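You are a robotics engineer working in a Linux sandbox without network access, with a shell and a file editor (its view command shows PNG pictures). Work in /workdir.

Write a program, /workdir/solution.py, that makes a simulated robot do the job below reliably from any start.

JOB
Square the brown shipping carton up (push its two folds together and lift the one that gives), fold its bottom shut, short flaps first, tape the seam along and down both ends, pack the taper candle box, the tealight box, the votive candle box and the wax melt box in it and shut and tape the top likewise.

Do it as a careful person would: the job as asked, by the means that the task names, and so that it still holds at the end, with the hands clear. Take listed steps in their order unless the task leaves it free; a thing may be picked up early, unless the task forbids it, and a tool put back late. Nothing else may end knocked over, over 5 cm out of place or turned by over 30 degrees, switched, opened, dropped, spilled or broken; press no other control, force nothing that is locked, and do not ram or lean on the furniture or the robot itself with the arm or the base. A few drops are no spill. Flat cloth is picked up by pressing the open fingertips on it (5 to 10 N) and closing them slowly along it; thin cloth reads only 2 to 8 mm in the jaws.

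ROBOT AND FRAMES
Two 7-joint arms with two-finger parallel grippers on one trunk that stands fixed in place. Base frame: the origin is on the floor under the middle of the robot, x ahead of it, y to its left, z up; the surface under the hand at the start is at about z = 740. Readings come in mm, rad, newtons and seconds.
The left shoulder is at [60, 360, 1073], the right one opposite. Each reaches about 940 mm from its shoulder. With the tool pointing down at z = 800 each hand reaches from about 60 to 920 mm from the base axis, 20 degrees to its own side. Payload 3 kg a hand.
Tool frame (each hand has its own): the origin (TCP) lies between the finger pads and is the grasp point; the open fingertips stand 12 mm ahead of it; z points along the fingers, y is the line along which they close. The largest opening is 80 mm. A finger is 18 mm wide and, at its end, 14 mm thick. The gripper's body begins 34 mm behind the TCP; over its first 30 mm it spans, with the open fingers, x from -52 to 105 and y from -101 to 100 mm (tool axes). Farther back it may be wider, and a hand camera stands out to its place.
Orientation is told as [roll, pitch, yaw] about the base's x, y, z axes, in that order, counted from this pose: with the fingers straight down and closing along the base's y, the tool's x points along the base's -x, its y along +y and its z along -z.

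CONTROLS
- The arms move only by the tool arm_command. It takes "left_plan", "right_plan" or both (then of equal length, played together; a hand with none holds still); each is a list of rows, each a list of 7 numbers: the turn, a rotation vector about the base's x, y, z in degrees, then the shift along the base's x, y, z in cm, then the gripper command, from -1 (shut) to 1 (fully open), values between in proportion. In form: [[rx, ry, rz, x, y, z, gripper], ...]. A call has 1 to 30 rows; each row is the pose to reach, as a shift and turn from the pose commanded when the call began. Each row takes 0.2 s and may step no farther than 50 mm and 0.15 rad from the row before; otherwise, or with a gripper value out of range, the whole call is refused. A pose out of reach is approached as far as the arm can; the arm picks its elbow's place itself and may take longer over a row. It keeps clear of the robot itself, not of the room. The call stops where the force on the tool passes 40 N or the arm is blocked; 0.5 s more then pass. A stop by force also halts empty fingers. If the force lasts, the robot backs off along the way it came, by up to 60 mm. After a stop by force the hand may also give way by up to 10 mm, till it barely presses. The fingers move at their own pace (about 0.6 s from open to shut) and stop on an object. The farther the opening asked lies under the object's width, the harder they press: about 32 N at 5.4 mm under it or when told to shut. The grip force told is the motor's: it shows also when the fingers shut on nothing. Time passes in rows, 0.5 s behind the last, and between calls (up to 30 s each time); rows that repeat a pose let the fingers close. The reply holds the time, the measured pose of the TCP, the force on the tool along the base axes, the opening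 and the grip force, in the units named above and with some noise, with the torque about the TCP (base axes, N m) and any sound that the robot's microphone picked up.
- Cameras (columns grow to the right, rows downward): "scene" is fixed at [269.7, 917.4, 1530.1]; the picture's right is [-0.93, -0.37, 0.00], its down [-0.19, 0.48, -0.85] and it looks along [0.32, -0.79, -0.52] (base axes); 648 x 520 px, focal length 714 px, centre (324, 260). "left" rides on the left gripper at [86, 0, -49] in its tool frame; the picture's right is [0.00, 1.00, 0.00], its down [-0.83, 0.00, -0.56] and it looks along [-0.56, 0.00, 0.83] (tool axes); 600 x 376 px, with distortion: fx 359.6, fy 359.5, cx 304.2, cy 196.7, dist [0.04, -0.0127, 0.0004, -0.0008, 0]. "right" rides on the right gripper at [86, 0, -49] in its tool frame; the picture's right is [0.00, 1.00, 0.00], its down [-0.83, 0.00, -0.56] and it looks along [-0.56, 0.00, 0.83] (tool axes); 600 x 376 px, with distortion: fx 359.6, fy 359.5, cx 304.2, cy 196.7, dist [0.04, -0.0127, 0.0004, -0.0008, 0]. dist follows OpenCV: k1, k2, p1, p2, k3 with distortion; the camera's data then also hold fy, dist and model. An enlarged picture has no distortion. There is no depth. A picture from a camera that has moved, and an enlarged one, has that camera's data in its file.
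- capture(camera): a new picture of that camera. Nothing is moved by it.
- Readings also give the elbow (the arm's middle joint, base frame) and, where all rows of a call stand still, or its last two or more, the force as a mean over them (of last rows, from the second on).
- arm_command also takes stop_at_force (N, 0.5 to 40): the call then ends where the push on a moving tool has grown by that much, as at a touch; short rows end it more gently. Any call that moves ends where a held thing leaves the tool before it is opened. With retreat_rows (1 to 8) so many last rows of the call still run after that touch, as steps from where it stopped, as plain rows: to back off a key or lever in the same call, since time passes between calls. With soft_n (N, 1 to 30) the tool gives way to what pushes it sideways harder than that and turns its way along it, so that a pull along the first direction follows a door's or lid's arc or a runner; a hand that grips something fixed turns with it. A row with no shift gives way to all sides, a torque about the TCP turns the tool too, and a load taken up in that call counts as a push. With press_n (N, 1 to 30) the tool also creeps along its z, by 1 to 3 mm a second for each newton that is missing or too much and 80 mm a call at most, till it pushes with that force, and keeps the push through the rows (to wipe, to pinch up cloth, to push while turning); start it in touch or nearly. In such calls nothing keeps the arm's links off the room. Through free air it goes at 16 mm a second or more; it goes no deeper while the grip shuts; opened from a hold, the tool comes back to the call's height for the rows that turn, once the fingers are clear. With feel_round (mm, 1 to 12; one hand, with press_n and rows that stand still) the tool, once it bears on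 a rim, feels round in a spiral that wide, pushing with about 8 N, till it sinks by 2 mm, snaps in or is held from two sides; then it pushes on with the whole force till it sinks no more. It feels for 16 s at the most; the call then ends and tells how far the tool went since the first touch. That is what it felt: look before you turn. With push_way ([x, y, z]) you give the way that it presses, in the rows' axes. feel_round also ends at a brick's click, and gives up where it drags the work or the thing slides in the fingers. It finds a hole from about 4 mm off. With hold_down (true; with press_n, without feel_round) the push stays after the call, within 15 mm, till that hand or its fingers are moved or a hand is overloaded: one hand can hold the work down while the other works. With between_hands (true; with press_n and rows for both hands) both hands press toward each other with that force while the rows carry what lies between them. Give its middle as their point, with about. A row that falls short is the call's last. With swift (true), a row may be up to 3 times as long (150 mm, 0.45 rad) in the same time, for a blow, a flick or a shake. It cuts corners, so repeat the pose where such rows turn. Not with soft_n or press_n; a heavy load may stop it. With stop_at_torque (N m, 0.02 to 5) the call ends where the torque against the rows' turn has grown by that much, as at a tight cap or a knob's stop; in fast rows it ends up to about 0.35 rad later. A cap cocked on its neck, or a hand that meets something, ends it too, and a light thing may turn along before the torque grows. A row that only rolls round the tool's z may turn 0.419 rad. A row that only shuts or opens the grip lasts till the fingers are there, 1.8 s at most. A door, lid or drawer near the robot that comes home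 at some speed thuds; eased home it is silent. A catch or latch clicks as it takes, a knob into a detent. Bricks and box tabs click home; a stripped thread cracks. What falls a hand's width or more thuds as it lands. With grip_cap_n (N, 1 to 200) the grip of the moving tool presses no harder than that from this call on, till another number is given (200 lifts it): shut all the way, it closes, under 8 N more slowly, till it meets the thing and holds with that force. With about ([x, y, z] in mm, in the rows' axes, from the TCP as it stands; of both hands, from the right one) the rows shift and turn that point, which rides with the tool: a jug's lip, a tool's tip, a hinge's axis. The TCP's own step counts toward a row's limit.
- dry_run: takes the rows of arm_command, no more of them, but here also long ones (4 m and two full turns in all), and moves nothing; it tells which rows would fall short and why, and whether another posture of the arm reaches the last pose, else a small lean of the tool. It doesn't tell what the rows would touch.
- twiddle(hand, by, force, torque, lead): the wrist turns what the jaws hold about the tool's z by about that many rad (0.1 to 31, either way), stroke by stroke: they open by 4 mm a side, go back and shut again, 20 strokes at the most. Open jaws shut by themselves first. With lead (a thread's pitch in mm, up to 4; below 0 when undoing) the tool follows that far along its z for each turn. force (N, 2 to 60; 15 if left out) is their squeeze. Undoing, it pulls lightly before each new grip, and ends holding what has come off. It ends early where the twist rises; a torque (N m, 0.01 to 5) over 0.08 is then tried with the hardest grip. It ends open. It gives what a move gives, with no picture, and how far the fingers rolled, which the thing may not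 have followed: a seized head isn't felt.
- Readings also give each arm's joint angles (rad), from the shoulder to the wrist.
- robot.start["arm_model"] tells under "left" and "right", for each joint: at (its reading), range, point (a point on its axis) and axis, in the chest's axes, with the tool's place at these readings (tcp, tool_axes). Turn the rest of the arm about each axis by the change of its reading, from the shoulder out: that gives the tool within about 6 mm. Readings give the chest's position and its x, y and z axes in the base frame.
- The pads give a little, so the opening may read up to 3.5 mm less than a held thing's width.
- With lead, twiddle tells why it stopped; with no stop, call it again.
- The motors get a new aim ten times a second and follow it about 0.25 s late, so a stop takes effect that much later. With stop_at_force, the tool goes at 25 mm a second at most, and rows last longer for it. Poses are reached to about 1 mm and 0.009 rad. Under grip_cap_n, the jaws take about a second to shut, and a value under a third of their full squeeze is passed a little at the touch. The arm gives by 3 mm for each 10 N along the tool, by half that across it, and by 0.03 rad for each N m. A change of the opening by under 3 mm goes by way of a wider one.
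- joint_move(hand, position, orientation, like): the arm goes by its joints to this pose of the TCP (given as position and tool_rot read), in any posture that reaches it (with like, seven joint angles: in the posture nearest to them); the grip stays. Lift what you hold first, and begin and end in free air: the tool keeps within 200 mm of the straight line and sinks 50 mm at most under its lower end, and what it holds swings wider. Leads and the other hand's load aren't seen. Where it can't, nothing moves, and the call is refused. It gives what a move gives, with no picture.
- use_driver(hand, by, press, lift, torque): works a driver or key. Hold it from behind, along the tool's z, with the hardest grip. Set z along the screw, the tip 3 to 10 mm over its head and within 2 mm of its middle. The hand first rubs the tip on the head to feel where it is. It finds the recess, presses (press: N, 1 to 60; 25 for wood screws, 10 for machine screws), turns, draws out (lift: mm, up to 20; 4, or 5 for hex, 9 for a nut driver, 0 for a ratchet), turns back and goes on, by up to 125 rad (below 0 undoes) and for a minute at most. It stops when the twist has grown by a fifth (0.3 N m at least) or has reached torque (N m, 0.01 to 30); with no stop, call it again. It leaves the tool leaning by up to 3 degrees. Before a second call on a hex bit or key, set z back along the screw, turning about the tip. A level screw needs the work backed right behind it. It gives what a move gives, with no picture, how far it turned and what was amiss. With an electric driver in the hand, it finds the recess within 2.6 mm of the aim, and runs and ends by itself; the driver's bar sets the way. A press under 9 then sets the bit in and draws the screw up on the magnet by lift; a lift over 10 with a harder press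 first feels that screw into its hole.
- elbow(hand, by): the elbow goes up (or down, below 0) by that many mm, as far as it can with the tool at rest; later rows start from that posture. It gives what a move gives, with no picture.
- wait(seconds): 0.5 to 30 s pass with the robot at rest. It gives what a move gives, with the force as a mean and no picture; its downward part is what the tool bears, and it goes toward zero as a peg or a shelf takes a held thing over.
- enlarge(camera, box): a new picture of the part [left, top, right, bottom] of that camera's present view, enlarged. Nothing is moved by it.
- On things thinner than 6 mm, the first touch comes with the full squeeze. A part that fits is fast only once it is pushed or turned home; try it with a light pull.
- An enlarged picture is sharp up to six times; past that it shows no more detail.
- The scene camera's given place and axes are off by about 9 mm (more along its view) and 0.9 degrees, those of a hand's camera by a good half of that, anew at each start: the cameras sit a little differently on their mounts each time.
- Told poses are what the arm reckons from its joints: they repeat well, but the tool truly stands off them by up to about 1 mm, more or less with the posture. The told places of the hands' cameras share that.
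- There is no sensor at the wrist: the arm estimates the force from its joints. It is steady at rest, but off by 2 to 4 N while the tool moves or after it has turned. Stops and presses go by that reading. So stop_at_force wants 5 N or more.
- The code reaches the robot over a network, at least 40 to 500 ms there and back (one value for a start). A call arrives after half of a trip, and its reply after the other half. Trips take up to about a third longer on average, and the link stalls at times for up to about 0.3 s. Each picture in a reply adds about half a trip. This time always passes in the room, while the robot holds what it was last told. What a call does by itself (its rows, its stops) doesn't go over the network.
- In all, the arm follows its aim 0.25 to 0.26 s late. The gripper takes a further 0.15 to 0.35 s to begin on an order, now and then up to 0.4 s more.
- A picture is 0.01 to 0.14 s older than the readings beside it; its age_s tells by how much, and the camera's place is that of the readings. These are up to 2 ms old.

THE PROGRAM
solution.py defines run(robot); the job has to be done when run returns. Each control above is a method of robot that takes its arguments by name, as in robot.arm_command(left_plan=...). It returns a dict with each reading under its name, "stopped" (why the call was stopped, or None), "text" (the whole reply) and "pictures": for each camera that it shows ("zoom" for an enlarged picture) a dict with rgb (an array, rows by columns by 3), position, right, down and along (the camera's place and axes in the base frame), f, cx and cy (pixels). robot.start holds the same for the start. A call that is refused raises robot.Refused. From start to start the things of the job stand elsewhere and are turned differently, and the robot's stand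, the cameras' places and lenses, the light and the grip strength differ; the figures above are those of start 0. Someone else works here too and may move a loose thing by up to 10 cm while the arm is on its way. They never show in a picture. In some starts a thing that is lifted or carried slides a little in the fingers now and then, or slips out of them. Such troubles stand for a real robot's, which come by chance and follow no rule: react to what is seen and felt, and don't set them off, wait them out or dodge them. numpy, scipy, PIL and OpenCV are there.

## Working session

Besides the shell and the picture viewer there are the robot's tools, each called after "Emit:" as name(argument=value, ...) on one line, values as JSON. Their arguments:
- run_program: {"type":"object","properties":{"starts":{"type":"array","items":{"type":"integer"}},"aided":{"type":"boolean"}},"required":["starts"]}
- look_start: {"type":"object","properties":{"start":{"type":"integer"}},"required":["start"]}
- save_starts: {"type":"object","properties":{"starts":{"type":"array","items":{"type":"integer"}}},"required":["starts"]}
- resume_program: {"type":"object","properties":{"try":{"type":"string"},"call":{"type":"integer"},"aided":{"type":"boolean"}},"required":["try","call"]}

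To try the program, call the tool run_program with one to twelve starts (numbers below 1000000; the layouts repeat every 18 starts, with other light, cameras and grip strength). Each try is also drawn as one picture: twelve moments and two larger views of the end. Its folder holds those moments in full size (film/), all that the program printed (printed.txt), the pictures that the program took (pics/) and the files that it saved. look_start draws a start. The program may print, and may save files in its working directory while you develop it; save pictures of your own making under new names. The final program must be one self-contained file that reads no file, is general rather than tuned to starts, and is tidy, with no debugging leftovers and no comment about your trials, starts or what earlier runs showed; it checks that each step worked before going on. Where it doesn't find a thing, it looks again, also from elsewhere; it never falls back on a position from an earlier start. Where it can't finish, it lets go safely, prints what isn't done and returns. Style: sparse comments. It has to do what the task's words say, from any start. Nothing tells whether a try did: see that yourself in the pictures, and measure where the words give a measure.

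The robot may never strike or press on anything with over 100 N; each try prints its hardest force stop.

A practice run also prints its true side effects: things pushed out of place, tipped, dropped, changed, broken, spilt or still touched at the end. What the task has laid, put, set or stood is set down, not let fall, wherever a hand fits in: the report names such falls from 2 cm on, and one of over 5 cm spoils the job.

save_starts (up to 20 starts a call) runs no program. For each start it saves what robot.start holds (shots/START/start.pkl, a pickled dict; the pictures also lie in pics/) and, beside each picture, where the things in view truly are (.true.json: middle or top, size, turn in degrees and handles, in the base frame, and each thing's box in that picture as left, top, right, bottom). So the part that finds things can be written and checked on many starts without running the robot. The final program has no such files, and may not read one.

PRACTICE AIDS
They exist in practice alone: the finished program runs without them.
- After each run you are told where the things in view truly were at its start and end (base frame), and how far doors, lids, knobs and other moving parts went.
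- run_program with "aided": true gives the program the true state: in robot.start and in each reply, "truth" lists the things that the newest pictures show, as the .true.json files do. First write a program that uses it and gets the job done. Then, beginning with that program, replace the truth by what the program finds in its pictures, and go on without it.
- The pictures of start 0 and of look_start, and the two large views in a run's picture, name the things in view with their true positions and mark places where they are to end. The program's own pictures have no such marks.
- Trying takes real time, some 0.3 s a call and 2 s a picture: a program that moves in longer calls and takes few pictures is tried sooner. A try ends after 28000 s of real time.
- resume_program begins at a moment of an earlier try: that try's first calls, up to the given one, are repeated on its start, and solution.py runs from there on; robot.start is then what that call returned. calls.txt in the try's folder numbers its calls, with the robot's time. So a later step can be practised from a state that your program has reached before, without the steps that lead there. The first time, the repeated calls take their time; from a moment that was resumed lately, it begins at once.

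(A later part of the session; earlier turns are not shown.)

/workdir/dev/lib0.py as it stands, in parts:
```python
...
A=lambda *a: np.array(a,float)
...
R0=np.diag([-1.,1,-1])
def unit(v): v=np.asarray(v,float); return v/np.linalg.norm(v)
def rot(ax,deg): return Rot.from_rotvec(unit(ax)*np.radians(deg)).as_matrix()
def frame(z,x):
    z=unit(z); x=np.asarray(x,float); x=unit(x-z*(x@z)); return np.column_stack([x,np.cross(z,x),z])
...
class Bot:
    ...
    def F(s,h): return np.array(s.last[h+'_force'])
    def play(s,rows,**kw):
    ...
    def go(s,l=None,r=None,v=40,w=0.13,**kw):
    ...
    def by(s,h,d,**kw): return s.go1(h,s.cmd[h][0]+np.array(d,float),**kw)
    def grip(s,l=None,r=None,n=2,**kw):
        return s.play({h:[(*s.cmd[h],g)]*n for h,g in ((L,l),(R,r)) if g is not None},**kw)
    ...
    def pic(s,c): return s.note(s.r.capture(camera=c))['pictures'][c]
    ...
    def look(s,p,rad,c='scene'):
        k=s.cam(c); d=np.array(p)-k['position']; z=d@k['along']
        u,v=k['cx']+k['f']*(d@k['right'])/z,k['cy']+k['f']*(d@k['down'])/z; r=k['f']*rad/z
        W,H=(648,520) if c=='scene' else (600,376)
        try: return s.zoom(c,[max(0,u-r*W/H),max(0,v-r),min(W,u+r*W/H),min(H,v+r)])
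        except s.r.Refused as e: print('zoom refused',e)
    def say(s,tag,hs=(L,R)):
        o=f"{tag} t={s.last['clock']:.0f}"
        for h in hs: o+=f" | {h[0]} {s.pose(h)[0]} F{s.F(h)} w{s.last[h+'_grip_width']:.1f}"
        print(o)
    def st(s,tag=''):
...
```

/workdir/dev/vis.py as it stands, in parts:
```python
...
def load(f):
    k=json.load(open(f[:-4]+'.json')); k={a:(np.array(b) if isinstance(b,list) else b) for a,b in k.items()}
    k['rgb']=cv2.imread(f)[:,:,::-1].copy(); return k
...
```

Emit:
run_program(starts=[4], aided=true)

```text
start 4: the program ran to its end; ended at 131 s after 99 calls; force stops 0; side effects: none; picture: runs/018_start4/film.png
truly, at the start (base frame, mm): brown shipping carton middle [530.0, 105.0, 742.0], turned -90.0 degrees; taper candle box middle [564.0, -319.0, 753.0], turned 118.0 degrees; brown shipping carton inside top [485.0, 105.0, 828.0], turned -90.0 degrees; tealight box middle [818.0, -17.0, 757.0], turned 93.0 degrees; votive candle box middle [725.0, -66.0, 761.0], turned -173.0 degrees; wax melt box middle [702.0, -293.0, 754.0], turned 58.0 degrees; brown shipping carton left wall middle [530.0, 140.0, 749.0], turned to 2.0 degrees (shut 90.0, open 0.0); brown shipping carton left bottom flap middle [440.0, 140.0, 749.0], turned to 0.0 degrees (shut 90.0, open 0.0); brown shipping carton front bottom flap middle [436.0, 105.0, 742.0], turned to 0.0 degrees (shut 90.0, open 0.0); brown shipping carton left top flap middle [620.0, 140.0, 749.0], turned to 0.0 degrees (shut 90.0, open 0.0); brown shipping carton front top flap middle [624.0, 105.0, 742.0], turned to 0.0 degrees (shut 90.0, open 0.0); brown shipping carton back wall middle [530.0, -65.0, 752.0], turned to 178.0 degrees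 (shut 90.0, open 0.0); brown shipping carton back bottom flap middle [436.0, -65.0, 752.0], turned to 0.0 degrees (shut 90.0, open 0.0); red tape gun middle [754.0, 271.0, 769.0], turned -80.0 degrees; brown shipping carton back top flap middle [624.0, -65.0, 752.0], turned to 0.0 degrees (shut 90.0, open 0.0); brown shipping carton right top flap middle [620.0, -100.0, 745.0], turned to -0.0 degrees (shut 90.0, open 0.0)
truly, at the end (base frame, mm): brown shipping carton middle [528.0, 102.0, 742.0], turned -90.0 degrees; taper candle box middle [565.0, -325.0, 753.0], turned 118.0 degrees; brown shipping carton inside top [484.0, 102.0, 828.0], turned -90.0 degrees; tealight box middle [818.0, -17.0, 757.0], turned 93.0 degrees; votive candle box middle [725.0, -66.0, 761.0], turned -173.0 degrees; wax melt box middle [702.0, -293.0, 754.0], turned 58.0 degrees; brown shipping carton back wall middle [528.0, -68.0, 752.0], turned to 178.0 degrees (shut 90.0, open 0.0); brown shipping carton left wall middle [528.0, 137.0, 749.0], turned to 2.0 degrees (shut 90.0, open 0.0); brown shipping carton back top flap middle [622.0, -68.0, 752.0], turned to 0.0 degrees (shut 90.0, open 0.0); brown shipping carton back bottom flap middle [435.0, -68.0, 752.0], turned to 0.0 degrees (shut 90.0, open 0.0); brown shipping carton left top flap middle [618.0, 137.0, 749.0], turned to 0.0 degrees (shut 90.0, open 0.0); brown shipping carton left bottom flap middle [438.0, 137.0, 749.0], turned to 0.0 degrees (shut 90.0, open 0.0); brown shipping carton front top flap middle [622.0, 102.0, 742.0], turned to 0.0 degrees (shut 90.0, open 0.0); brown shipping carton front bottom flap middle [435.0, 102.0, 742.0], turned to 0.0 degrees (shut 90.0, open 0.0); red tape gun middle [754.0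, 271.0, 769.0], turned -80.0 degrees
truly, parts that move: brown shipping carton left wall turns from 90 (shut) to 0 (open) degrees: 2 at the start, 2 to 8.9 on the way, 2 at the end; brown shipping carton left bottom flap turns from 90 (shut) to 0 (open) degrees: 0 at the start, 0 to 0 on the way, 0 at the end; brown shipping carton front bottom flap turns from 90 (shut) to 0 (open) degrees: 0 at the start, 0 to 0 on the way, 0 at the end; brown shipping carton left top flap turns from 90 (shut) to 0 (open) degrees: 0 at the start, 0 to 0 on the way, 0 at the end; brown shipping carton front top flap turns from 90 (shut) to 0 (open) degrees: 0 at the start, 0 to 0 on the way, 0 at the end; brown shipping carton back wall turns from 90 (shut) to 0 (open) degrees: 178 at the start, 171.1 to 178 on the way, 178 at the end; brown shipping carton back bottom flap turns from 90 (shut) to 0 (open) degrees: 0 at the start, 0 to 0 on the way, 0 at the end; brown shipping carton back top flap turns from 90 (shut) to 0 (open) degrees: 0 at the start, 0 to 0 on the way, 0 at the end
4 12 0  7N:2.0 9N:2.0 11N:2.0 12N:2.0 14N:2.0 14N:2.0 17N:2.0
4 12 6  7N:2.0 8N:2.0 10N:2.0 12N:2.0 13N:2.0 16N:2.0 17N:2.0
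8 8 0  6N:2.0 6N:2.0 9N:2.0 10N:2.0 14N:2.0 14N:2.0 16N:2.0
8 8 6  4N:2.0 6N:2.0 9N:2.0 10N:2.0 12N:2.0 12N:8.9
10.5 6 0  6N:2.0 8N:2.0 10N:2.0 11N:5.8
10.5 6 6  6N:2.0 6N:2.0 9N:3.4 9N:6.4
10.5 20 6  7N:2.0 7N:2.0 9N:2.6 9N:6.9
8 20 6  6N:2.0 8N:2.0 10N:2.0 11N:2.0 12N:5.2
4 30 6  7N:2.0 8N:2.0 9N:3.2 10N:5.2
8 8 10  5N:2.0 8N:2.0 11N:2.0 9N:2.1 13N:2.1 13N:2.1 14N:3.5
```

```bash
cd /workdir; ls; ls dev runs; cat dev/lib0.py; cat b
```

```text
__pycache__
b
dev
mont.py
pics
runs
shots
solution.py
start0
v
dev:
e1.py
e2.py
e3.py
g1.py
g2.py
kin.py
lib0.py
sq.py
vis.py

runs:
002_start7
003_start4
004_start4
005_start4
006_start4
007_start4
008_start4
009_start4
010_start4
011_start4
012_start4
013_start4
014_start4
015_start4
016_start4
017_start4
018_start4
import numpy as np, json, cv2
from scipy.spatial.transform import Rotation as Rot
np.set_printoptions(precision=1, suppress=True, linewidth=200)
A=lambda *a: np.array(a,float)
X,Y,Z=np.eye(3)
R0=np.diag([-1.,1,-1])
def unit(v): v=np.asarray(v,float); return v/np.linalg.norm(v)
def rot(ax,deg): return Rot.from_rotvec(unit(ax)*np.radians(deg)).as_matrix()
def frame(z,x):
    z=unit(z); x=np.asarray(x,float); x=unit(x-z*(x@z)); return np.column_stack([x,np.cross(z,x),z])
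def down(yaw=0): return rot(Z,yaw)@R0
def ang(Ra,Rb): return np.linalg.norm(Rot.from_matrix(Rb@Ra.T).as_rotvec())
def mix(a,b,t):
    return (a[0]+(b[0]-a[0])*t, Rot.from_rotvec(Rot.from_matrix(b[1]@a[1].T).as_rotvec()*t).as_matrix()@a[1])
L,R='left','right'
class Bot:
    def __init__(s,robot):
        s.r=robot; s.last=robot.start; s.cmd={}; s.g={}; s.T={}
        for h in (L,R):
            s.sync(h)
            s.g[h]=0 if s.last[h+'_gripper_force']>5 else s.last[h+'_grip_width']
        s.note(robot.start)
    def note(s,rep):
        if 'left_position' in rep: s.last=rep
        s.now={t['name'].replace('brown shipping carton','C'):t for t in rep.get('truth') or []}
        s.T.update(s.now)
        return rep
    def pose(s,h):
        return (np.array(s.last[h+'_position'],float), Rot.from_euler('xyz',s.last[h+'_tool_rot']).as_matrix()@R0)
    def sync(s,h): s.cmd[h]=s.pose(h)
    def F(s,h): return np.array(s.last[h+'_force'])
    def play(s,rows,**kw):
        n=len(next(iter(rows.values())))
        for i in range(0,n,30):
            args={}
            for h,rs in rows.items():
                p0,Q0=s.cmd[h]
                args[h+'_plan']=[[*map(float,np.degrees(Rot.from_matrix(r[1]@Q0.T).as_rotvec())),*map(float,(r[0]-p0)/10),float(np.clip((r[2] if len(r)>2 else s.g[h])/40-1,-1,1))] for r in rs[i:i+30]]
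            rep=s.note(s.r.arm_command(**args,**kw))
            extra=[l for l in rep['text'].split('\n') if not l.startswith(('clock','left_','right_','chest')) and 'joints allow' not in l and 'stops so far' not in l]
            extra=[l[:170] for l in extra if 'as much as was asked' not in l]
            if extra: print('   !!',extra)
            for h,rs in rows.items():
                e=rs[i:i+30][-1]
                if len(e)>2: s.g[h]=e[2]
                s.cmd[h]=(np.array(e[0]),e[1])
                m=s.pose(h)
                if rep['stopped'] or 'press_n' in kw or 'soft_n' in kw: s.sync(h)
                elif np.linalg.norm(m[0]-e[0])>3+0.35*np.linalg.norm(s.F(h)) or ang(m[1],e[1])>0.1:
                    print('   off',h,m[0]-e[0],round(ang(m[1],e[1]),3)); s.sync(h)
            if rep['stopped']: return rep
        return rep
    def go(s,l=None,r=None,v=40,w=0.13,**kw):
        W={h:(x if isinstance(x,list) else [x]) for h,x in ((L,l),(R,r)) if x is not None}
        rows={h:[] for h in W}; cur={h:s.cmd[h] for h in W}
        for k in range(max(map(len,W.values()))):
            t={}
            for h in W:
                x=W[h][min(k,len(W[h])-1)]
                t[h]=(np.array(x[0],float),x[1]) if isinstance(x,tuple) else (np.array(x,float),cur[h][1])
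            n=max(1,*[int(np.ceil(max(np.linalg.norm(t[h][0]-cur[h][0])/v,ang(t[h][1],cur[h][1])/w))) for h in W])
            for h in W: rows[h]+=[mix(cur[h],t[h],(j+1)/n) for j in range(n)]
            cur=t
        return s.play(rows,**kw)
    def go1(s,h,x,**kw): return s.go(**{h[0]:x},**kw)
    def by(s,h,d,**kw): return s.go1(h,s.cmd[h][0]+np.array(d,float),**kw)
    def grip(s,l=None,r=None,n=2,**kw):
        return s.play({h:[(*s.cmd[h],g)]*n for h,g in ((L,l),(R,r)) if g is not None},**kw)
    def jm(s,h,p,Q,like=None):
        kw={} if like is None else dict(like=[float(x) for x in like])
        rep=s.note(s.r.joint_move(hand=h,position=[float(x) for x in p],orientation=[float(x) for x in Rot.from_matrix(Q@R0.T).as_euler('xyz')],**kw))
        s.sync(h); return rep
    def pic(s,c): return s.note(s.r.capture(camera=c))['pictures'][c]
    def zoom(s,c,box): return s.note(s.r.enlarge(camera=c,box=[int(b) for b in box]))['pictures']['zoom']
    def wait(s,t): return s.note(s.r.wait(seconds=t))
    def cam(s,c):
        if c=='scene':
            if not hasattr(s,'sc'): s.sc=s.r.start['pictures'].get('scene') or s.pic('scene')
            return s.sc
        p,Q=s.pose(c)
        return dict(position=p+Q@A(86,0,-49),right=Q@Y,down=Q@A(-.828,0,-.561),along=Q@A(-.561,0,.828),f=360,cx=300,cy=190)
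    def look(s,p,rad,c='scene'):
        k=s.cam(c); d=np.array(p)-k['position']; z=d@k['along']
        u,v=k['cx']+k['f']*(d@k['right'])/z,k['cy']+k['f']*(d@k['down'])/z; r=k['f']*rad/z
        W,H=(648,520) if c=='scene' else (600,376)
        try: return s.zoom(c,[max(0,u-r*W/H),max(0,v-r),min(W,u+r*W/H),min(H,v+r)])
        except s.r.Refused as e: print('zoom refused',e)
    def say(s,tag,hs=(L,R)):
        o=f"{tag} t={s.last['clock']:.0f}"
        for h in hs: o+=f" | {h[0]} {s.pose(h)[0]} F{s.F(h)} w{s.last[h+'_grip_width']:.1f}"
        print(o)
    def st(s,tag=''):
        o=[]
        for n,t in sorted(s.now.items()):
            if 'now' in t: o.append(''.join(w[0] if w!='back' else 'k' for w in n.split()[1:3])+f"={t['now']:.0f}")
            elif n in('C','red tape gun'): o.append(f"{n[-3:]}{[int(x) for x in t['centre']]}y{t['yaw']:.0f}t{t['tilt']:.0f}")
            elif n=='C inside': o.append(f"in{[int(x) for x in t['top']]}y{t['yaw']:.0f}")
            elif 'box' not in n and 'leaflet' not in n: o.append(str(t))
        o=[x.replace('=-0','=0') for x in o]; old=getattr(s,'told',[]); s.told=o
        print('  ',tag,' '.join(x for x in o if x not in old))
#!/bin/bash
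cat /workdir/dev/lib0.py "$@" > /workdir/solution.py; python3 -m py_compile /workdir/solution.py
```

View /workdir/start0/pics/000_scene.png

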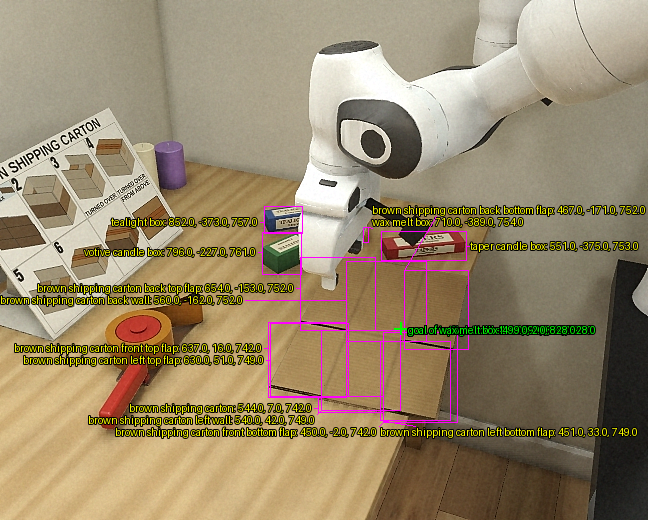

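```bash
cd /workdir; cat dev/e2.py; echo ------; cat dev/e3.py; echo -----; cat dev/sq.py; echo -----; cat dev/kin.py; echo ----; cat dev/vis.py; echo; cat mont.py
```

```text
def run(robot):
    b=Bot(robot)
    c=A(530,105,740); u=-Y; ax=np.cross(u,Z)
    def stop(s,z,tilt):
        Q=rot(ax,tilt)@frame(-Z,-u)
        return (c+u*s+Z*z-Q@A(9,0,12),Q)
    def hook(s,z,tilt):
        Q=rot(ax,-tilt)@R0
        return (c+u*s+Z*z-Q@A(0,-40,12),Q)
    b.grip(l=50)
    b.go(l=stop(-150,100,0),r=hook(305,100,12)); b.go(l=stop(-150,1,0),r=hook(305,4,12),v=15); b.pic('scene')
    for zr,tr,tl in [(4,12,0),(4,12,6),(8,8,0),(8,8,6),(10.5,6,0),(10.5,6,6),(10.5,20,6),(8,20,6),(4,30,6),(8,8,10)]:
        c[:2]=b.T['C']['centre'][:2]
        b.go(l=stop(-146,.5,tl),r=hook(298,zr,tr),v=5)
        b.go(l=stop(-135,.5,tl),r=hook(287,zr,tr),v=2)
        o=''
        for k in range(7):
            b.go(r=hook(287-1.5*k,zr+8+2.5*k,tr),v=2)
            w=b.now.get('C back wall',{}).get('now',0)
            o+=f" {-b.F(R)[1]:.0f}N:{180-w:.1f}"
            if 180-w>5: break
        print(zr,tr,tl,o)
        b.go(r=hook(287,zr,tr),v=4)
        b.go(l=stop(-150,1,tl),r=hook(305,zr,tr),v=5)
------
def run(robot):
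    b=Bot(robot)
    c=A(530,105,740); u=-Y; ax=np.cross(u,Z)
    b.pic('scene'); b.st()
    p=b.cmd[R][0]-Z*7
    b.go(r=p,v=2)
    b.go(l=[b.cmd[L][0]+Y*60+Z*30,b.cmd[L][0]+Y*200+Z*150])
    def arc(a0,a1,up=0):
        b.go(r=[p+170*(u*np.cos(t)+Z*(np.sin(t)-1))+Z*up for t in np.radians(np.linspace(a0,a1,int(abs(a1-a0)/2)+1)[1:])]); b.st(a1)
    arc(90,105); arc(105,120,1); arc(120,131,1)
    arc(131,110,3); arc(110,95,5); arc(95,90,8)
    for k in range(6):
        b.by(R,u*10,v=3); b.st('back')
    b.wait(20); b.st()
    b.by(R,Z*40,v=3); b.st('up')
    b.wait(30); b.st()
-----
def nest(c,a,slo,sup):
    t=np.radians(a); d=np.sqrt(240**2+170**2+2*240*170*np.cos(t))
    b2=np.arcsin(170*np.sin(t)/d); b1=t-b2
    out=[]
    for sg,up,lo in((1,b1,b2),(-1,b2,b1)):
        i=-sg*Y; k=c-i*d/2
        pu=k+sup*(i*np.cos(up)+Z*np.sin(up))+3*(Z*np.cos(up)-i*np.sin(up))
        pl=k+slo*(i*np.cos(lo)-Z*np.sin(lo))+3*(-Z*np.cos(lo)-i*np.sin(lo))
        y=unit(pl-pu)*sg; Q=np.column_stack([-X,y,np.cross(-X,y)])
        out.append(((pu+pl)/2-12*Q[:,2],Q,min(80,np.linalg.norm(pu-pl))))
    return out
def sweep(b,c,p,q,n):
    rows=[nest(c,*(np.array(p)+(np.array(q)-p)*(j+1)/n)) for j in range(n)]
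    b.play({L:[r[0] for r in rows],R:[r[1] for r in rows]})
-----
import pickle, numpy as np
exec(open('/workdir/dev/lib0.py').read())
M=pickle.load(open('/workdir/shots/0/start.pkl','rb'))['arm_model']
def rod(a,t):
    K=np.array([[0,-a[2],a[1]],[a[2],0,-a[0]],[-a[1],a[0],0]]); return np.eye(3)+np.sin(t)*K+(1-np.cos(t))*K@K
def fk(h,q):
    m=M[h]; Q=np.eye(3); t=A(0,0,1073); P=[];AX=[]
    for i in range(7):
        a=unit(m['axis'][i]); p=np.array(m['point'][i]); P.append(Q@p+t); AX.append(Q@a)
        S=rod(a,q[i]-m['at'][i]); t=t+Q@(p-S@p); Q=Q@S
    return Q@np.array(m['tcp'])+t,Q@np.array(m['tool_axes']).T,np.array(P),np.array(AX)
def ik(h,p,Q,q,it=60,mid=0.05):
    q=np.array(q,float); rg=np.array(M[h]['range'])
    for k in range(it):
        t,S,P,AX=fk(h,q); e=np.r_[(p-t)/300,Rot.from_matrix(Q@S.T).as_rotvec()]
        J=np.vstack([np.cross(AX,t-P).T/300,AX.T]); Ji=J.T@np.linalg.inv(J@J.T+1e-3*np.eye(6))
        x=(q-rg.mean(1))/(rg[:,1]-rg[:,0])*2
        dq=Ji@e-(mid if k<it*0.7 else 0)*(np.eye(7)-Ji@J)@(x**5); q=np.clip(q+dq*min(1,0.3/max(1e-9,abs(dq).max())),rg[:,0],rg[:,1])
    return q,np.linalg.norm(e)
----
import numpy as np, cv2, json
def load(f):
    k=json.load(open(f[:-4]+'.json')); k={a:(np.array(b) if isinstance(b,list) else b) for a,b in k.items()}
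    k['rgb']=cv2.imread(f)[:,:,::-1].copy(); return k
def project(k,P):
    d=np.asarray(P,float)-k['position']; z=d@k['along']; x=d@k['right']/z; y=d@k['down']/z
    if 'dist' in k:
        k1,k2,p1,p2,k3=k['dist']; r=x*x+y*y; r=np.minimum(r,2.5); s=1+k1*r+k2*r*r+k3*r**3
        x,y=x*s+2*p1*x*y+p2*(r+2*x*x),y*s+p1*(r+2*y*y)+2*p2*x*y
    return np.stack([k['cx']+k['f']*x,k['cy']+k.get('fy',k['f'])*y],-1)
def ray(k,u,v):
    K=np.array([[k['f'],0,k['cx']],[0,k.get('fy',k['f']),k['cy']],[0,0,1.]])
    x,y=cv2.undistortPoints(np.array([[[u,v]]],float),K,np.array(k.get('dist',np.zeros(5)),float))[0,0]
    return k['along']+x*k['right']+y*k['down']
def hit(k,u,v,o,n=(0,0,1)):
    d=ray(k,u,v); n=np.array(n,float); return k['position']+d*((np.array(o)-k['position'])@n)/(d@n)
def rect(k,o,a,b,ra,rb,s=2,grid=20):
    U,V=np.meshgrid(np.arange(ra[0],ra[1],1/s),np.arange(rb[0],rb[1],1/s))
    m=project(k,np.array(o)+U[...,None]*np.array(a)+V[...,None]*np.array(b)).astype(np.float32)
    im=cv2.remap(k['rgb'],m[...,0],m[...,1],cv2.INTER_CUBIC)
    if grid:
        for x in range(int(np.ceil(ra[0]/grid))*grid,ra[1],grid):
            cv2.putText(im,str(x),(int((x-ra[0])*s)-8,10),0,0.33,(0,0,255))
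            for y in range(int(np.ceil(rb[0]/grid))*grid,rb[1],grid):
                cv2.putText(im,str(y),(0,int((y-rb[0])*s)+3),0,0.33,(0,0,255)); cv2.circle(im,(int((x-ra[0])*s),int((y-rb[0])*s)),1,(0,255,255),-1)
    return im
def save(im,f='/workdir/v/m.png'): cv2.imwrite(f,im[:,:,::-1] if im.ndim==3 else im)

import sys
from PIL import Image, ImageDraw
def mont(files,out,cols=3,scale=1.0):
    ims=[Image.open(f).convert('RGB') for f in files]
    ims=[i.resize((int(i.width*scale),int(i.height*scale)),Image.LANCZOS) for i in ims]
    w=max(i.width for i in ims);h=max(i.height for i in ims)
    rows=(len(ims)+cols-1)//cols
    W=Image.new('RGB',(w*min(cols,len(ims)),h*rows))
    for j,i in enumerate(ims):
        ImageDraw.Draw(i).text((3,3),files[j].split('/')[-1],fill=(255,0,255))
        W.paste(i,(w*(j%cols),h*(j//cols)))
    W.save(out); print(W.size)
if __name__=='__main__':
    mont(sys.argv[3:],'/workdir/v/m.png',int(sys.argv[1]),float(sys.argv[2]))
```

```bash
cd /workdir; ls shots/4 shots/4/pics; python3 -c "
import json
d=json.load(open('shots/4/pics/000_scene.true.json'))
d=d if isinstance(d,list) else d
print(type(d))
for t in (d if isinstance(d,list) else d.get('things',d)): print(t)
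"; tail -30 runs/012_start4/calls.txt | cut -c1-150
```

```text
shots/4:
pics
start.pkl

shots/4/pics:
000_left.json
000_left.png
000_left.true.json
000_right.json
000_right.png
000_right.true.json
000_scene.json
000_scene.png
000_scene.true.json
<class 'dict'>
{'name': 'brown shipping carton', 'centre': [530.0, 105.0, 742.0], 'size': [240.0, 101.0, 4.0], 'yaw': -90.0, 'tilt': 0, 'foot_top_z': [740.0, 743.0], 'box': [276, 338, 379, 412]}
{'name': 'taper candle box', 'centre': [564.0, -319.0, 753.0], 'size': [170.0, 48.0, 26.0], 'yaw': 118.0, 'tilt': 0, 'foot_top_z': [740.0, 766.0], 'box': [385, 194, 421, 247]}
{'name': 'brown shipping carton inside', 'top': [485.0, 105.0, 828.0], 'size': [228.0, 158.0], 'yaw': -90.0}
{'name': 'tealight box', 'centre': [818.0, -17.0, 757.0], 'size': [122.0, 42.0, 35.0], 'yaw': 93.0, 'tilt': 0, 'foot_top_z': [740.0, 775.0], 'box': [196, 239, 247, 292]}
{'name': 'votive candle box', 'centre': [725.0, -66.0, 761.0], 'size': [96.0, 50.0, 42.0], 'yaw': -173.0, 'tilt': 0, 'foot_top_z': [740.0, 782.0], 'box': [249, 241, 306, 282]}
{'name': 'wax melt box', 'centre': [702.0, -293.0, 754.0], 'size': [84.0, 52.0, 28.0], 'yaw': 58.0, 'tilt': 0, 'foot_top_z': [740.0, 768.0]}
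{'name': 'brown shipping carton left wall', 'centre': [530.0, 140.0, 749.0], 'moves': 'turns', 'axis': [-1.0, 0.0, 0.0], 'pivot': [530.0, 55.0, 750.0], 'now': 2.0, 'shut_open': [90.0, 0.0], 'box': [278, 322, 376, 410]}
{'name': 'brown shipping carton left bottom flap', 'centre': [440.0, 140.0, 749.0], 'handles': [[405.0, 113.0, 750.0]], 'moves': 'turns', 'axis': [0.0, -1.0, 0.03], 'pivot': [483.0, 140.0, 749.0], 'now': 0.0, 'shut_open': [90.0, 0.0], 'box': [336, 338, 424, 426]}
{'name': 'brown shipping carton front bottom flap', 'centre': [436.0, 105.0, 742.0], 'handles': [[401.0, 144.0, 742.0]], 'moves': 'turns', 'axis': [0.0, 1.0, 0.0], 'pivot': [479.0, 105.0, 742.0], 'now': 0.0, 'shut_open': [90.0, 0.0], 'box': [338, 331, 439, 429]}
{'name': 'brown shipping carton left top flap', 'centre': [620.0, 140.0, 749.0], 'handles': [[655.0, 140.0, 749.0]], 'moves': 'turns', 'axis': [0.0, 1.0, -0.03], 'pivot': [577.0, 140.0, 749.0], 'now': 0.0, 'shut_open': [90.0, 0.0], 'box': [231, 310, 323, 389]}
{'name': 'brown shipping carton front top flap', 'centre': [624.0, 105.0, 742.0], 'handles': [[659.0, 105.0, 742.0]], 'moves': 'turns', 'axis': [0.0, -1.0, 0.0], 'pivot': [581.0, 105.0, 742.0], 'now': 0.0, 'shut_open': [90.0, 0.0], 'box': [229, 310, 321, 390]}
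{'name': 'brown shipping carton back wall', 'centre': [530.0, -65.0, 752.0], 'moves': 'turns', 'axis': [-1.0, 0.0, 0.0], 'pivot': [530.0, -185.0, 750.0], 'now': 178.0, 'shut_open': [90.0, 0.0], 'box': [321, 250, 422, 339]}
{'name': 'brown shipping carton back bottom flap', 'centre': [436.0, -65.0, 752.0], 'handles': [[401.0, -104.0, 752.0]], 'moves': 'turns', 'axis': [0.0, -1.0, 0.0], 'pivot': [479.0, -65.0, 752.0], 'now': 0.0, 'shut_open': [90.0, 0.0], 'box': [379, 263, 465, 352]}
{'name': 'red tape gun', 'centre': [754.0, 271.0, 769.0], 'size': [307.0, 125.0, 58.0], 'yaw': -80.0, 'tilt': 0, 'foot_top_z': [740.0, 798.0], 'handles': [[721.0, 360.0, 769.0]], 'box': [120, 298, 234, 450]}
{'name': 'brown shipping carton back top flap', 'centre': [624.0, -65.0, 752.0], 'handles': [[659.0, -65.0, 752.0]], 'moves': 'turns', 'axis': [0.0, 1.0, 0.0], 'pivot': [581.0, -65.0, 752.0], 'now': 0.0, 'shut_open': [90.0, 0.0], 'box': [277, 244, 370, 321]}
{'name': 'brown shipping carton right top flap', 'centre': [620.0, -100.0, 745.0], 'handles': [[655.0, -100.0, 745.0]], 'moves': 'turns', 'axis': [0.0, -1.0, 0.03], 'pivot': [577.0, -100.0, 745.0], 'now': -0.0, 'shut_open': [90.0, 0.0]}
5 8.4 s arm_command
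6 10.0 s arm_command
7 11.9 s arm_command
8 14.1 s arm_command
9 17.0 s arm_command
10 19.8 s arm_command
11 22.7 s arm_command
12 25.5 s arm_command
13 28.0 s arm_command
14 28.1 s enlarge
15 28.3 s capture
16 28.6 s capture
17 28.8 s capture
18 30.3 s arm_command
19 32.5 s arm_command
20 34.6 s arm_command
21 36.6 s arm_command
22 38.3 s arm_command
23 40.9 s arm_command
24 43.0 s arm_command
25 44.0 s arm_command
26 45.5 s arm_command
27 46.9 s arm_command
28 48.4 s arm_command
29 49.8 s arm_command
30 51.3 s arm_command
31 52.7 s arm_command
32 73.4 s wait
33 76.8 s arm_command
34 107.5 s wait
```

```bash
cd /workdir; cat >> dev/lib0.py <<'EOF'
    def cf(s):
        T=s.now; us=[];ws=[]
        for n,sg in (('front bottom',-1),('front top',1),('back bottom',1),('back top',-1)):
            if f'C {n} flap' in T: us.append(sg*np.array(T[f'C {n} flap']['axis']))
        a=None
        for n in ('left','right','back'):
            if f'C {n} wall' in T:
                t=T[f'C {n} wall']; ws.append(-np.array(t['axis'])); a=t['now'] if n!='back' else 180-t['now']
        u=unit(np.mean(us,0)); w=unit(np.mean(ws,0)); v=unit(np.cross(u,w))
        if 'C' in T: c=np.array(T['C']['centre'])
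        else: c=np.array(T['C back wall']['centre'])-170*(u*np.cos(np.radians(a))+v*np.sin(np.radians(a)))-3.5*v
        return c,u,v,w,a
EOF
cat > dev/s1.py <<'EOF'
def run(robot):
    b=Bot(robot)
    b.go(r=(A(450,-250,1100),R0))
    b.pic('scene'); b.st()
    c,u,v,w,a=b.cf(); print(c,u,v,w,a)
    t=np.radians(a); d=u*np.cos(t)+v*np.sin(t); n=-u*np.sin(t)+v*np.cos(t)
    K=c-120*u+1.75*v+167*d-132*w+1.75*n
    z=unit(w-d); Q=frame(z,-w-d); p=K+22*z
    b.grip(l=30)
    b.go(l=[(p-z*90,Q)]); b.go(l=p,v=10); b.say('at',[L]); b.st()
    b.grip(l=0); b.say('grip',[L]); b.look(c+Z*100,260); b.st()
    piv=c+w*136.5-v*1.75; ax=np.cross(Z,w)
    rows=[]
    for k in range(1,31):
        M=rot(ax,3*k); rows.append((piv+M@(p-piv)-w*200*(k/30)**2,M@Q))
    b.play({L:rows[:15]}); b.look(c+Z*100,260); b.st(); b.say('45',[L])
    b.play({L:rows[15:]}); b.look(c+Z*100,260); b.st(); b.say('90',[L]); print(b.last['left_joint angles'])
    p,Q=b.cmd[L]; mid=piv-w*200+w*81+u*30
    rows=[]
    for k in range(1,31):
        M=rot(Z,3*k); rows.append((mid+M@(p-mid)+(A(500,100,mid[2])-mid)*k/30,M@Q))
    b.play({L:rows}); b.look(c+Z*100,260); b.st(); b.say('yaw',[L]); print(b.last['left_joint angles'])
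    b.grip(l=30); b.st(); b.by(L,-b.cmd[L][1][:,2]*80,v=10); b.look(c+Z*100,260); b.st()
    print(b.cf()); b.pic('left')
EOF
./b dev/s1.py
```

```text
(no output)
```

Emit:
resume_program(try="012_start4", call=33, aided=true)

```text
start 4: the program crashed; ended at 91 s after 11 calls; force stops 0; side effects: order carton left bottom is still touched; picture: runs/019_start4/film.png
truly, at the start (base frame, mm): brown shipping carton middle [530.0, 105.0, 742.0], turned -90.0 degrees; taper candle box middle [564.0, -319.0, 753.0], turned 118.0 degrees; brown shipping carton inside top [485.0, 105.0, 828.0], turned -90.0 degrees; tealight box middle [818.0, -17.0, 757.0], turned 93.0 degrees; votive candle box middle [725.0, -66.0, 761.0], turned -173.0 degrees; wax melt box middle [702.0, -293.0, 754.0], turned 58.0 degrees; brown shipping carton left wall middle [530.0, 140.0, 749.0], turned to 2.0 degrees (shut 90.0, open 0.0); brown shipping carton left bottom flap middle [440.0, 140.0, 749.0], turned to 0.0 degrees (shut 90.0, open 0.0); brown shipping carton front bottom flap middle [436.0, 105.0, 742.0], turned to 0.0 degrees (shut 90.0, open 0.0); brown shipping carton left top flap middle [620.0, 140.0, 749.0], turned to 0.0 degrees (shut 90.0, open 0.0); brown shipping carton front top flap middle [624.0, 105.0, 742.0], turned to 0.0 degrees (shut 90.0, open 0.0); brown shipping carton back wall middle [530.0, -65.0, 752.0], turned to 178.0 degrees (shut 90.0, open 0.0); brown shipping carton back bottom flap middle [436.0, -65.0, 752.0], turned to 0.0 degrees (shut 90.0, open 0.0); red tape gun middle [754.0, 271.0, 769.0], turned -80.0 degrees; brown shipping carton back top flap middle [624.0, -65.0, 752.0], turned to 0.0 degrees (shut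 90.0, open 0.0); brown shipping carton right top flap middle [620.0, -100.0, 745.0], turned to -0.0 degrees (shut 90.0, open 0.0)
truly, at the end (base frame, mm): brown shipping carton middle [555.0, 116.0, 777.0], turned -91.0 degrees; taper candle box middle [564.0, -319.0, 753.0], turned 118.0 degrees; tealight box middle [818.0, -17.0, 757.0], turned 93.0 degrees; votive candle box middle [725.0, -66.0, 761.0], turned -173.0 degrees; wax melt box middle [702.0, -293.0, 754.0], turned 58.0 degrees; brown shipping carton left bottom flap middle [494.0, 210.0, 882.0], turned to -0.1 degrees (shut 90.0, open 0.0); brown shipping carton back bottom flap middle [511.0, 58.0, 959.0], turned to 1.3 degrees (shut 90.0, open 0.0); brown shipping carton left wall middle [580.0, 208.0, 856.0], turned to 69.8 degrees (shut 90.0, open 0.0); brown shipping carton front bottom flap middle [465.0, 118.0, 804.0], turned to 0.3 degrees (shut 90.0, open 0.0); brown shipping carton back wall middle [601.0, 57.0, 933.0], turned to 110.2 degrees (shut 90.0, open 0.0); brown shipping carton right bottom flap middle [490.0, -34.0, 880.0], turned to -0.0 degrees (shut 90.0, open 0.0); brown shipping carton left top flap middle [666.0, 207.0, 830.0], turned to 0.0 degrees (shut 90.0, open 0.0); brown shipping carton back top flap middle [691.0, 56.0, 906.0], turned to 0.0 degrees (shut 90.0, open 0.0); brown shipping carton right wall middle [576.0, -35.0, 855.0], turned to 69.8 degrees (shut 90.0, open 0.0); brown shipping carton front top flap middle [645.0, 115.0, 752.0], turned to 2.7 degrees (shut 90.0, open 0.0); brown shipping carton right top flap middle [662.0, -36.0, 829.0], turned to -0.0 degrees (shut 90.0, open 0.0)
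truly, parts that move: brown shipping carton left wall turns from 90 (shut) to 0 (open) degrees: 2 at the start, 2 to 132.7 on the way, 69.8 at the end; brown shipping carton left bottom flap turns from 90 (shut) to 0 (open) degrees: 0 at the start, -0.1 to 4.7 on the way, -0.1 at the end; brown shipping carton front bottom flap turns from 90 (shut) to 0 (open) degrees: 0 at the start, 0 to 0.3 on the way, 0.3 at the end; brown shipping carton left top flap turns from 90 (shut) to 0 (open) degrees: 0 at the start, 0 to 0 on the way, 0 at the end; brown shipping carton front top flap turns from 90 (shut) to 0 (open) degrees: 0 at the start, 0 to 2.7 on the way, 2.7 at the end; brown shipping carton back wall turns from 90 (shut) to 0 (open) degrees: 178 at the start, 47.3 to 178 on the way, 110.2 at the end; brown shipping carton back bottom flap turns from 90 (shut) to 0 (open) degrees: 0 at the start, 0 to 1.6 on the way, 1.3 at the end; brown shipping carton back top flap turns from 90 (shut) to 0 (open) degrees: 0 at the start, 0 to 0 on the way, 0 at the end
    C[532, 117, 742]y-90t0 kb=0 kt=0 kw=111 fb=0 ft=0 lb=0 lt=0 lw=69 rb=0 rw=69 gun[754, 271, 769]y-80t0
[532. 117. 742.] [ 0. -1.  0.] [-0.  0.  1.] [1. 0. 0.] 69.1
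at t=87 | l [415.6 183.6 884.7] F[-2.8  0.3 -2.1] w30.0
    C[546, 120, 742]y-95t0 kb=2 kw=115 lw=65 rw=65
grip t=88 | l [415.4 184.1 885.2] F[-2.3  0.5 -0.2] w3.0
    C[547, 119, 742]y-94t0 kb=1 kw=113 lb=5 lw=67 rw=67
   !! ['left hand out of reach, approached as far as the arm can: row 7 (row 7: joint 5, 6 at its end (1 is at the shoulder); short by 8.0 mm and 0.035 rad)']
   off left [-73.4   0.8 -62.2] 0.447
    C[555, 116, 777]y-91t17 kw=110 ft=3 lb=0 lw=70 rt=0 rw=70
45 t=91 | l [468.5 185.5 959.9] F[-1.9  0.9 -2.1] w3.0
Traceback (most recent call last):
  File "solution.py", line 129, in run
    b.play({L:rows[15:]}); b.look(c+Z*100,260); b.st(); b.say('90',[L]); print(b.last['left_joint angles'])
    ~~~~~~^^^^^^^^^^^^^^^
  File "solution.py", line 39, in play
    rep=s.note(s.r.arm_command(**args,**kw))
               ~~~~~~~~~~~~~~~^^^^^^^^^^^^^
Refused: row 1 steps farther than a row can; nothing moved
```

```bash
cd /workdir
cat > dev/s1.py <<'EOF'
def run(robot):
    b=Bot(robot)
    b.by(R,Z*60)
    b.pic('scene'); b.st()
    c,u,v,w,a=b.cf(); print(c,u,v,w,a)
    t=np.radians(a); d=u*np.cos(t)+v*np.sin(t)
    K=c+170*d+3.5*v-Z*8
    b.grip(l=80,r=80)
    Ql=frame(-Z,-u); Qr=frame(-Z,u)
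    b.go(l=(K-u*160+Z*80,Ql),r=(K+u*150+Z*80,Qr)); b.go(l=K-u*160,r=K+u*150,v=20)
    b.go(l=K-u*140,r=K+u*133,v=5); b.say('near'); b.st()
    for k in range(8):
        b.go(l=K-u*(139-k),r=K+u*(132-k)); b.say(k); b.st()
        if (b.F(R)-b.F(L))@u>10: break
    b.look(c+Z*100,260)
    P={h:b.cmd[h] for h in (L,R)}; goal=A(510,150,c[2])
    b.go(l=P[L][0]+Z*65,r=P[R][0]+Z*65,v=10); b.say('up'); b.st()
    b.play({h:[(c+rot(Z,-3*k)@(P[h][0]-c)+(goal-c)*k/30+Z*65,rot(Z,-3*k)@P[h][1]) for k in range(1,31)] for h in P}); b.say('yawed'); b.look(c+Z*100,260); b.st()
    b.go(l=b.cmd[L][0]-Z*65,r=b.cmd[R][0]-Z*65,v=10)
    b.go(l=[b.cmd[L][0]+X*15,b.cmd[L][0]+X*15+Z*80],r=[b.cmd[R][0]-X*15,b.cmd[R][0]-X*15+Z*80],v=15)
    b.go(l=(A(500,400,1050),R0),r=(A(450,-250,1100),R0))
    b.pic('scene'); b.st()
    c,u,v,w,a=b.cf(); print(c,u,v,w,a)
    t=np.radians(a); d=u*np.cos(t)+v*np.sin(t)
    p=c+170*d+3.5*v-w*118-u*30; Q=frame(w,u)
    b.grip(l=40)
    b.go(l=(p-w*70,Q)); print(b.last['left_joint angles']); b.go(l=p,v=10); b.grip(l=0); b.say('grip',[L]); b.st(); b.look(c+Z*100,260)
    piv=c+w*136.5-v*1.75; ax=np.cross(Z,w)
    b.play({L:[(piv+rot(ax,3*k)@(p-piv)-w*170*k/30+Z*min(10,k),rot(ax,3*k)@Q) for k in range(1,31)]})
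    b.look(c+Z*100,260); b.st(); b.say('90',[L]); print(b.last['left_joint angles'])
    b.by(L,-Z*10,v=3); b.st(); b.say('down',[L])
    b.grip(l=30); b.by(L,Z*80,v=10); b.look(c+Z*100,260); b.st()
    print(b.cf()); b.pic('left')
EOF
./b dev/s1.py
```

```text
(no output)
```

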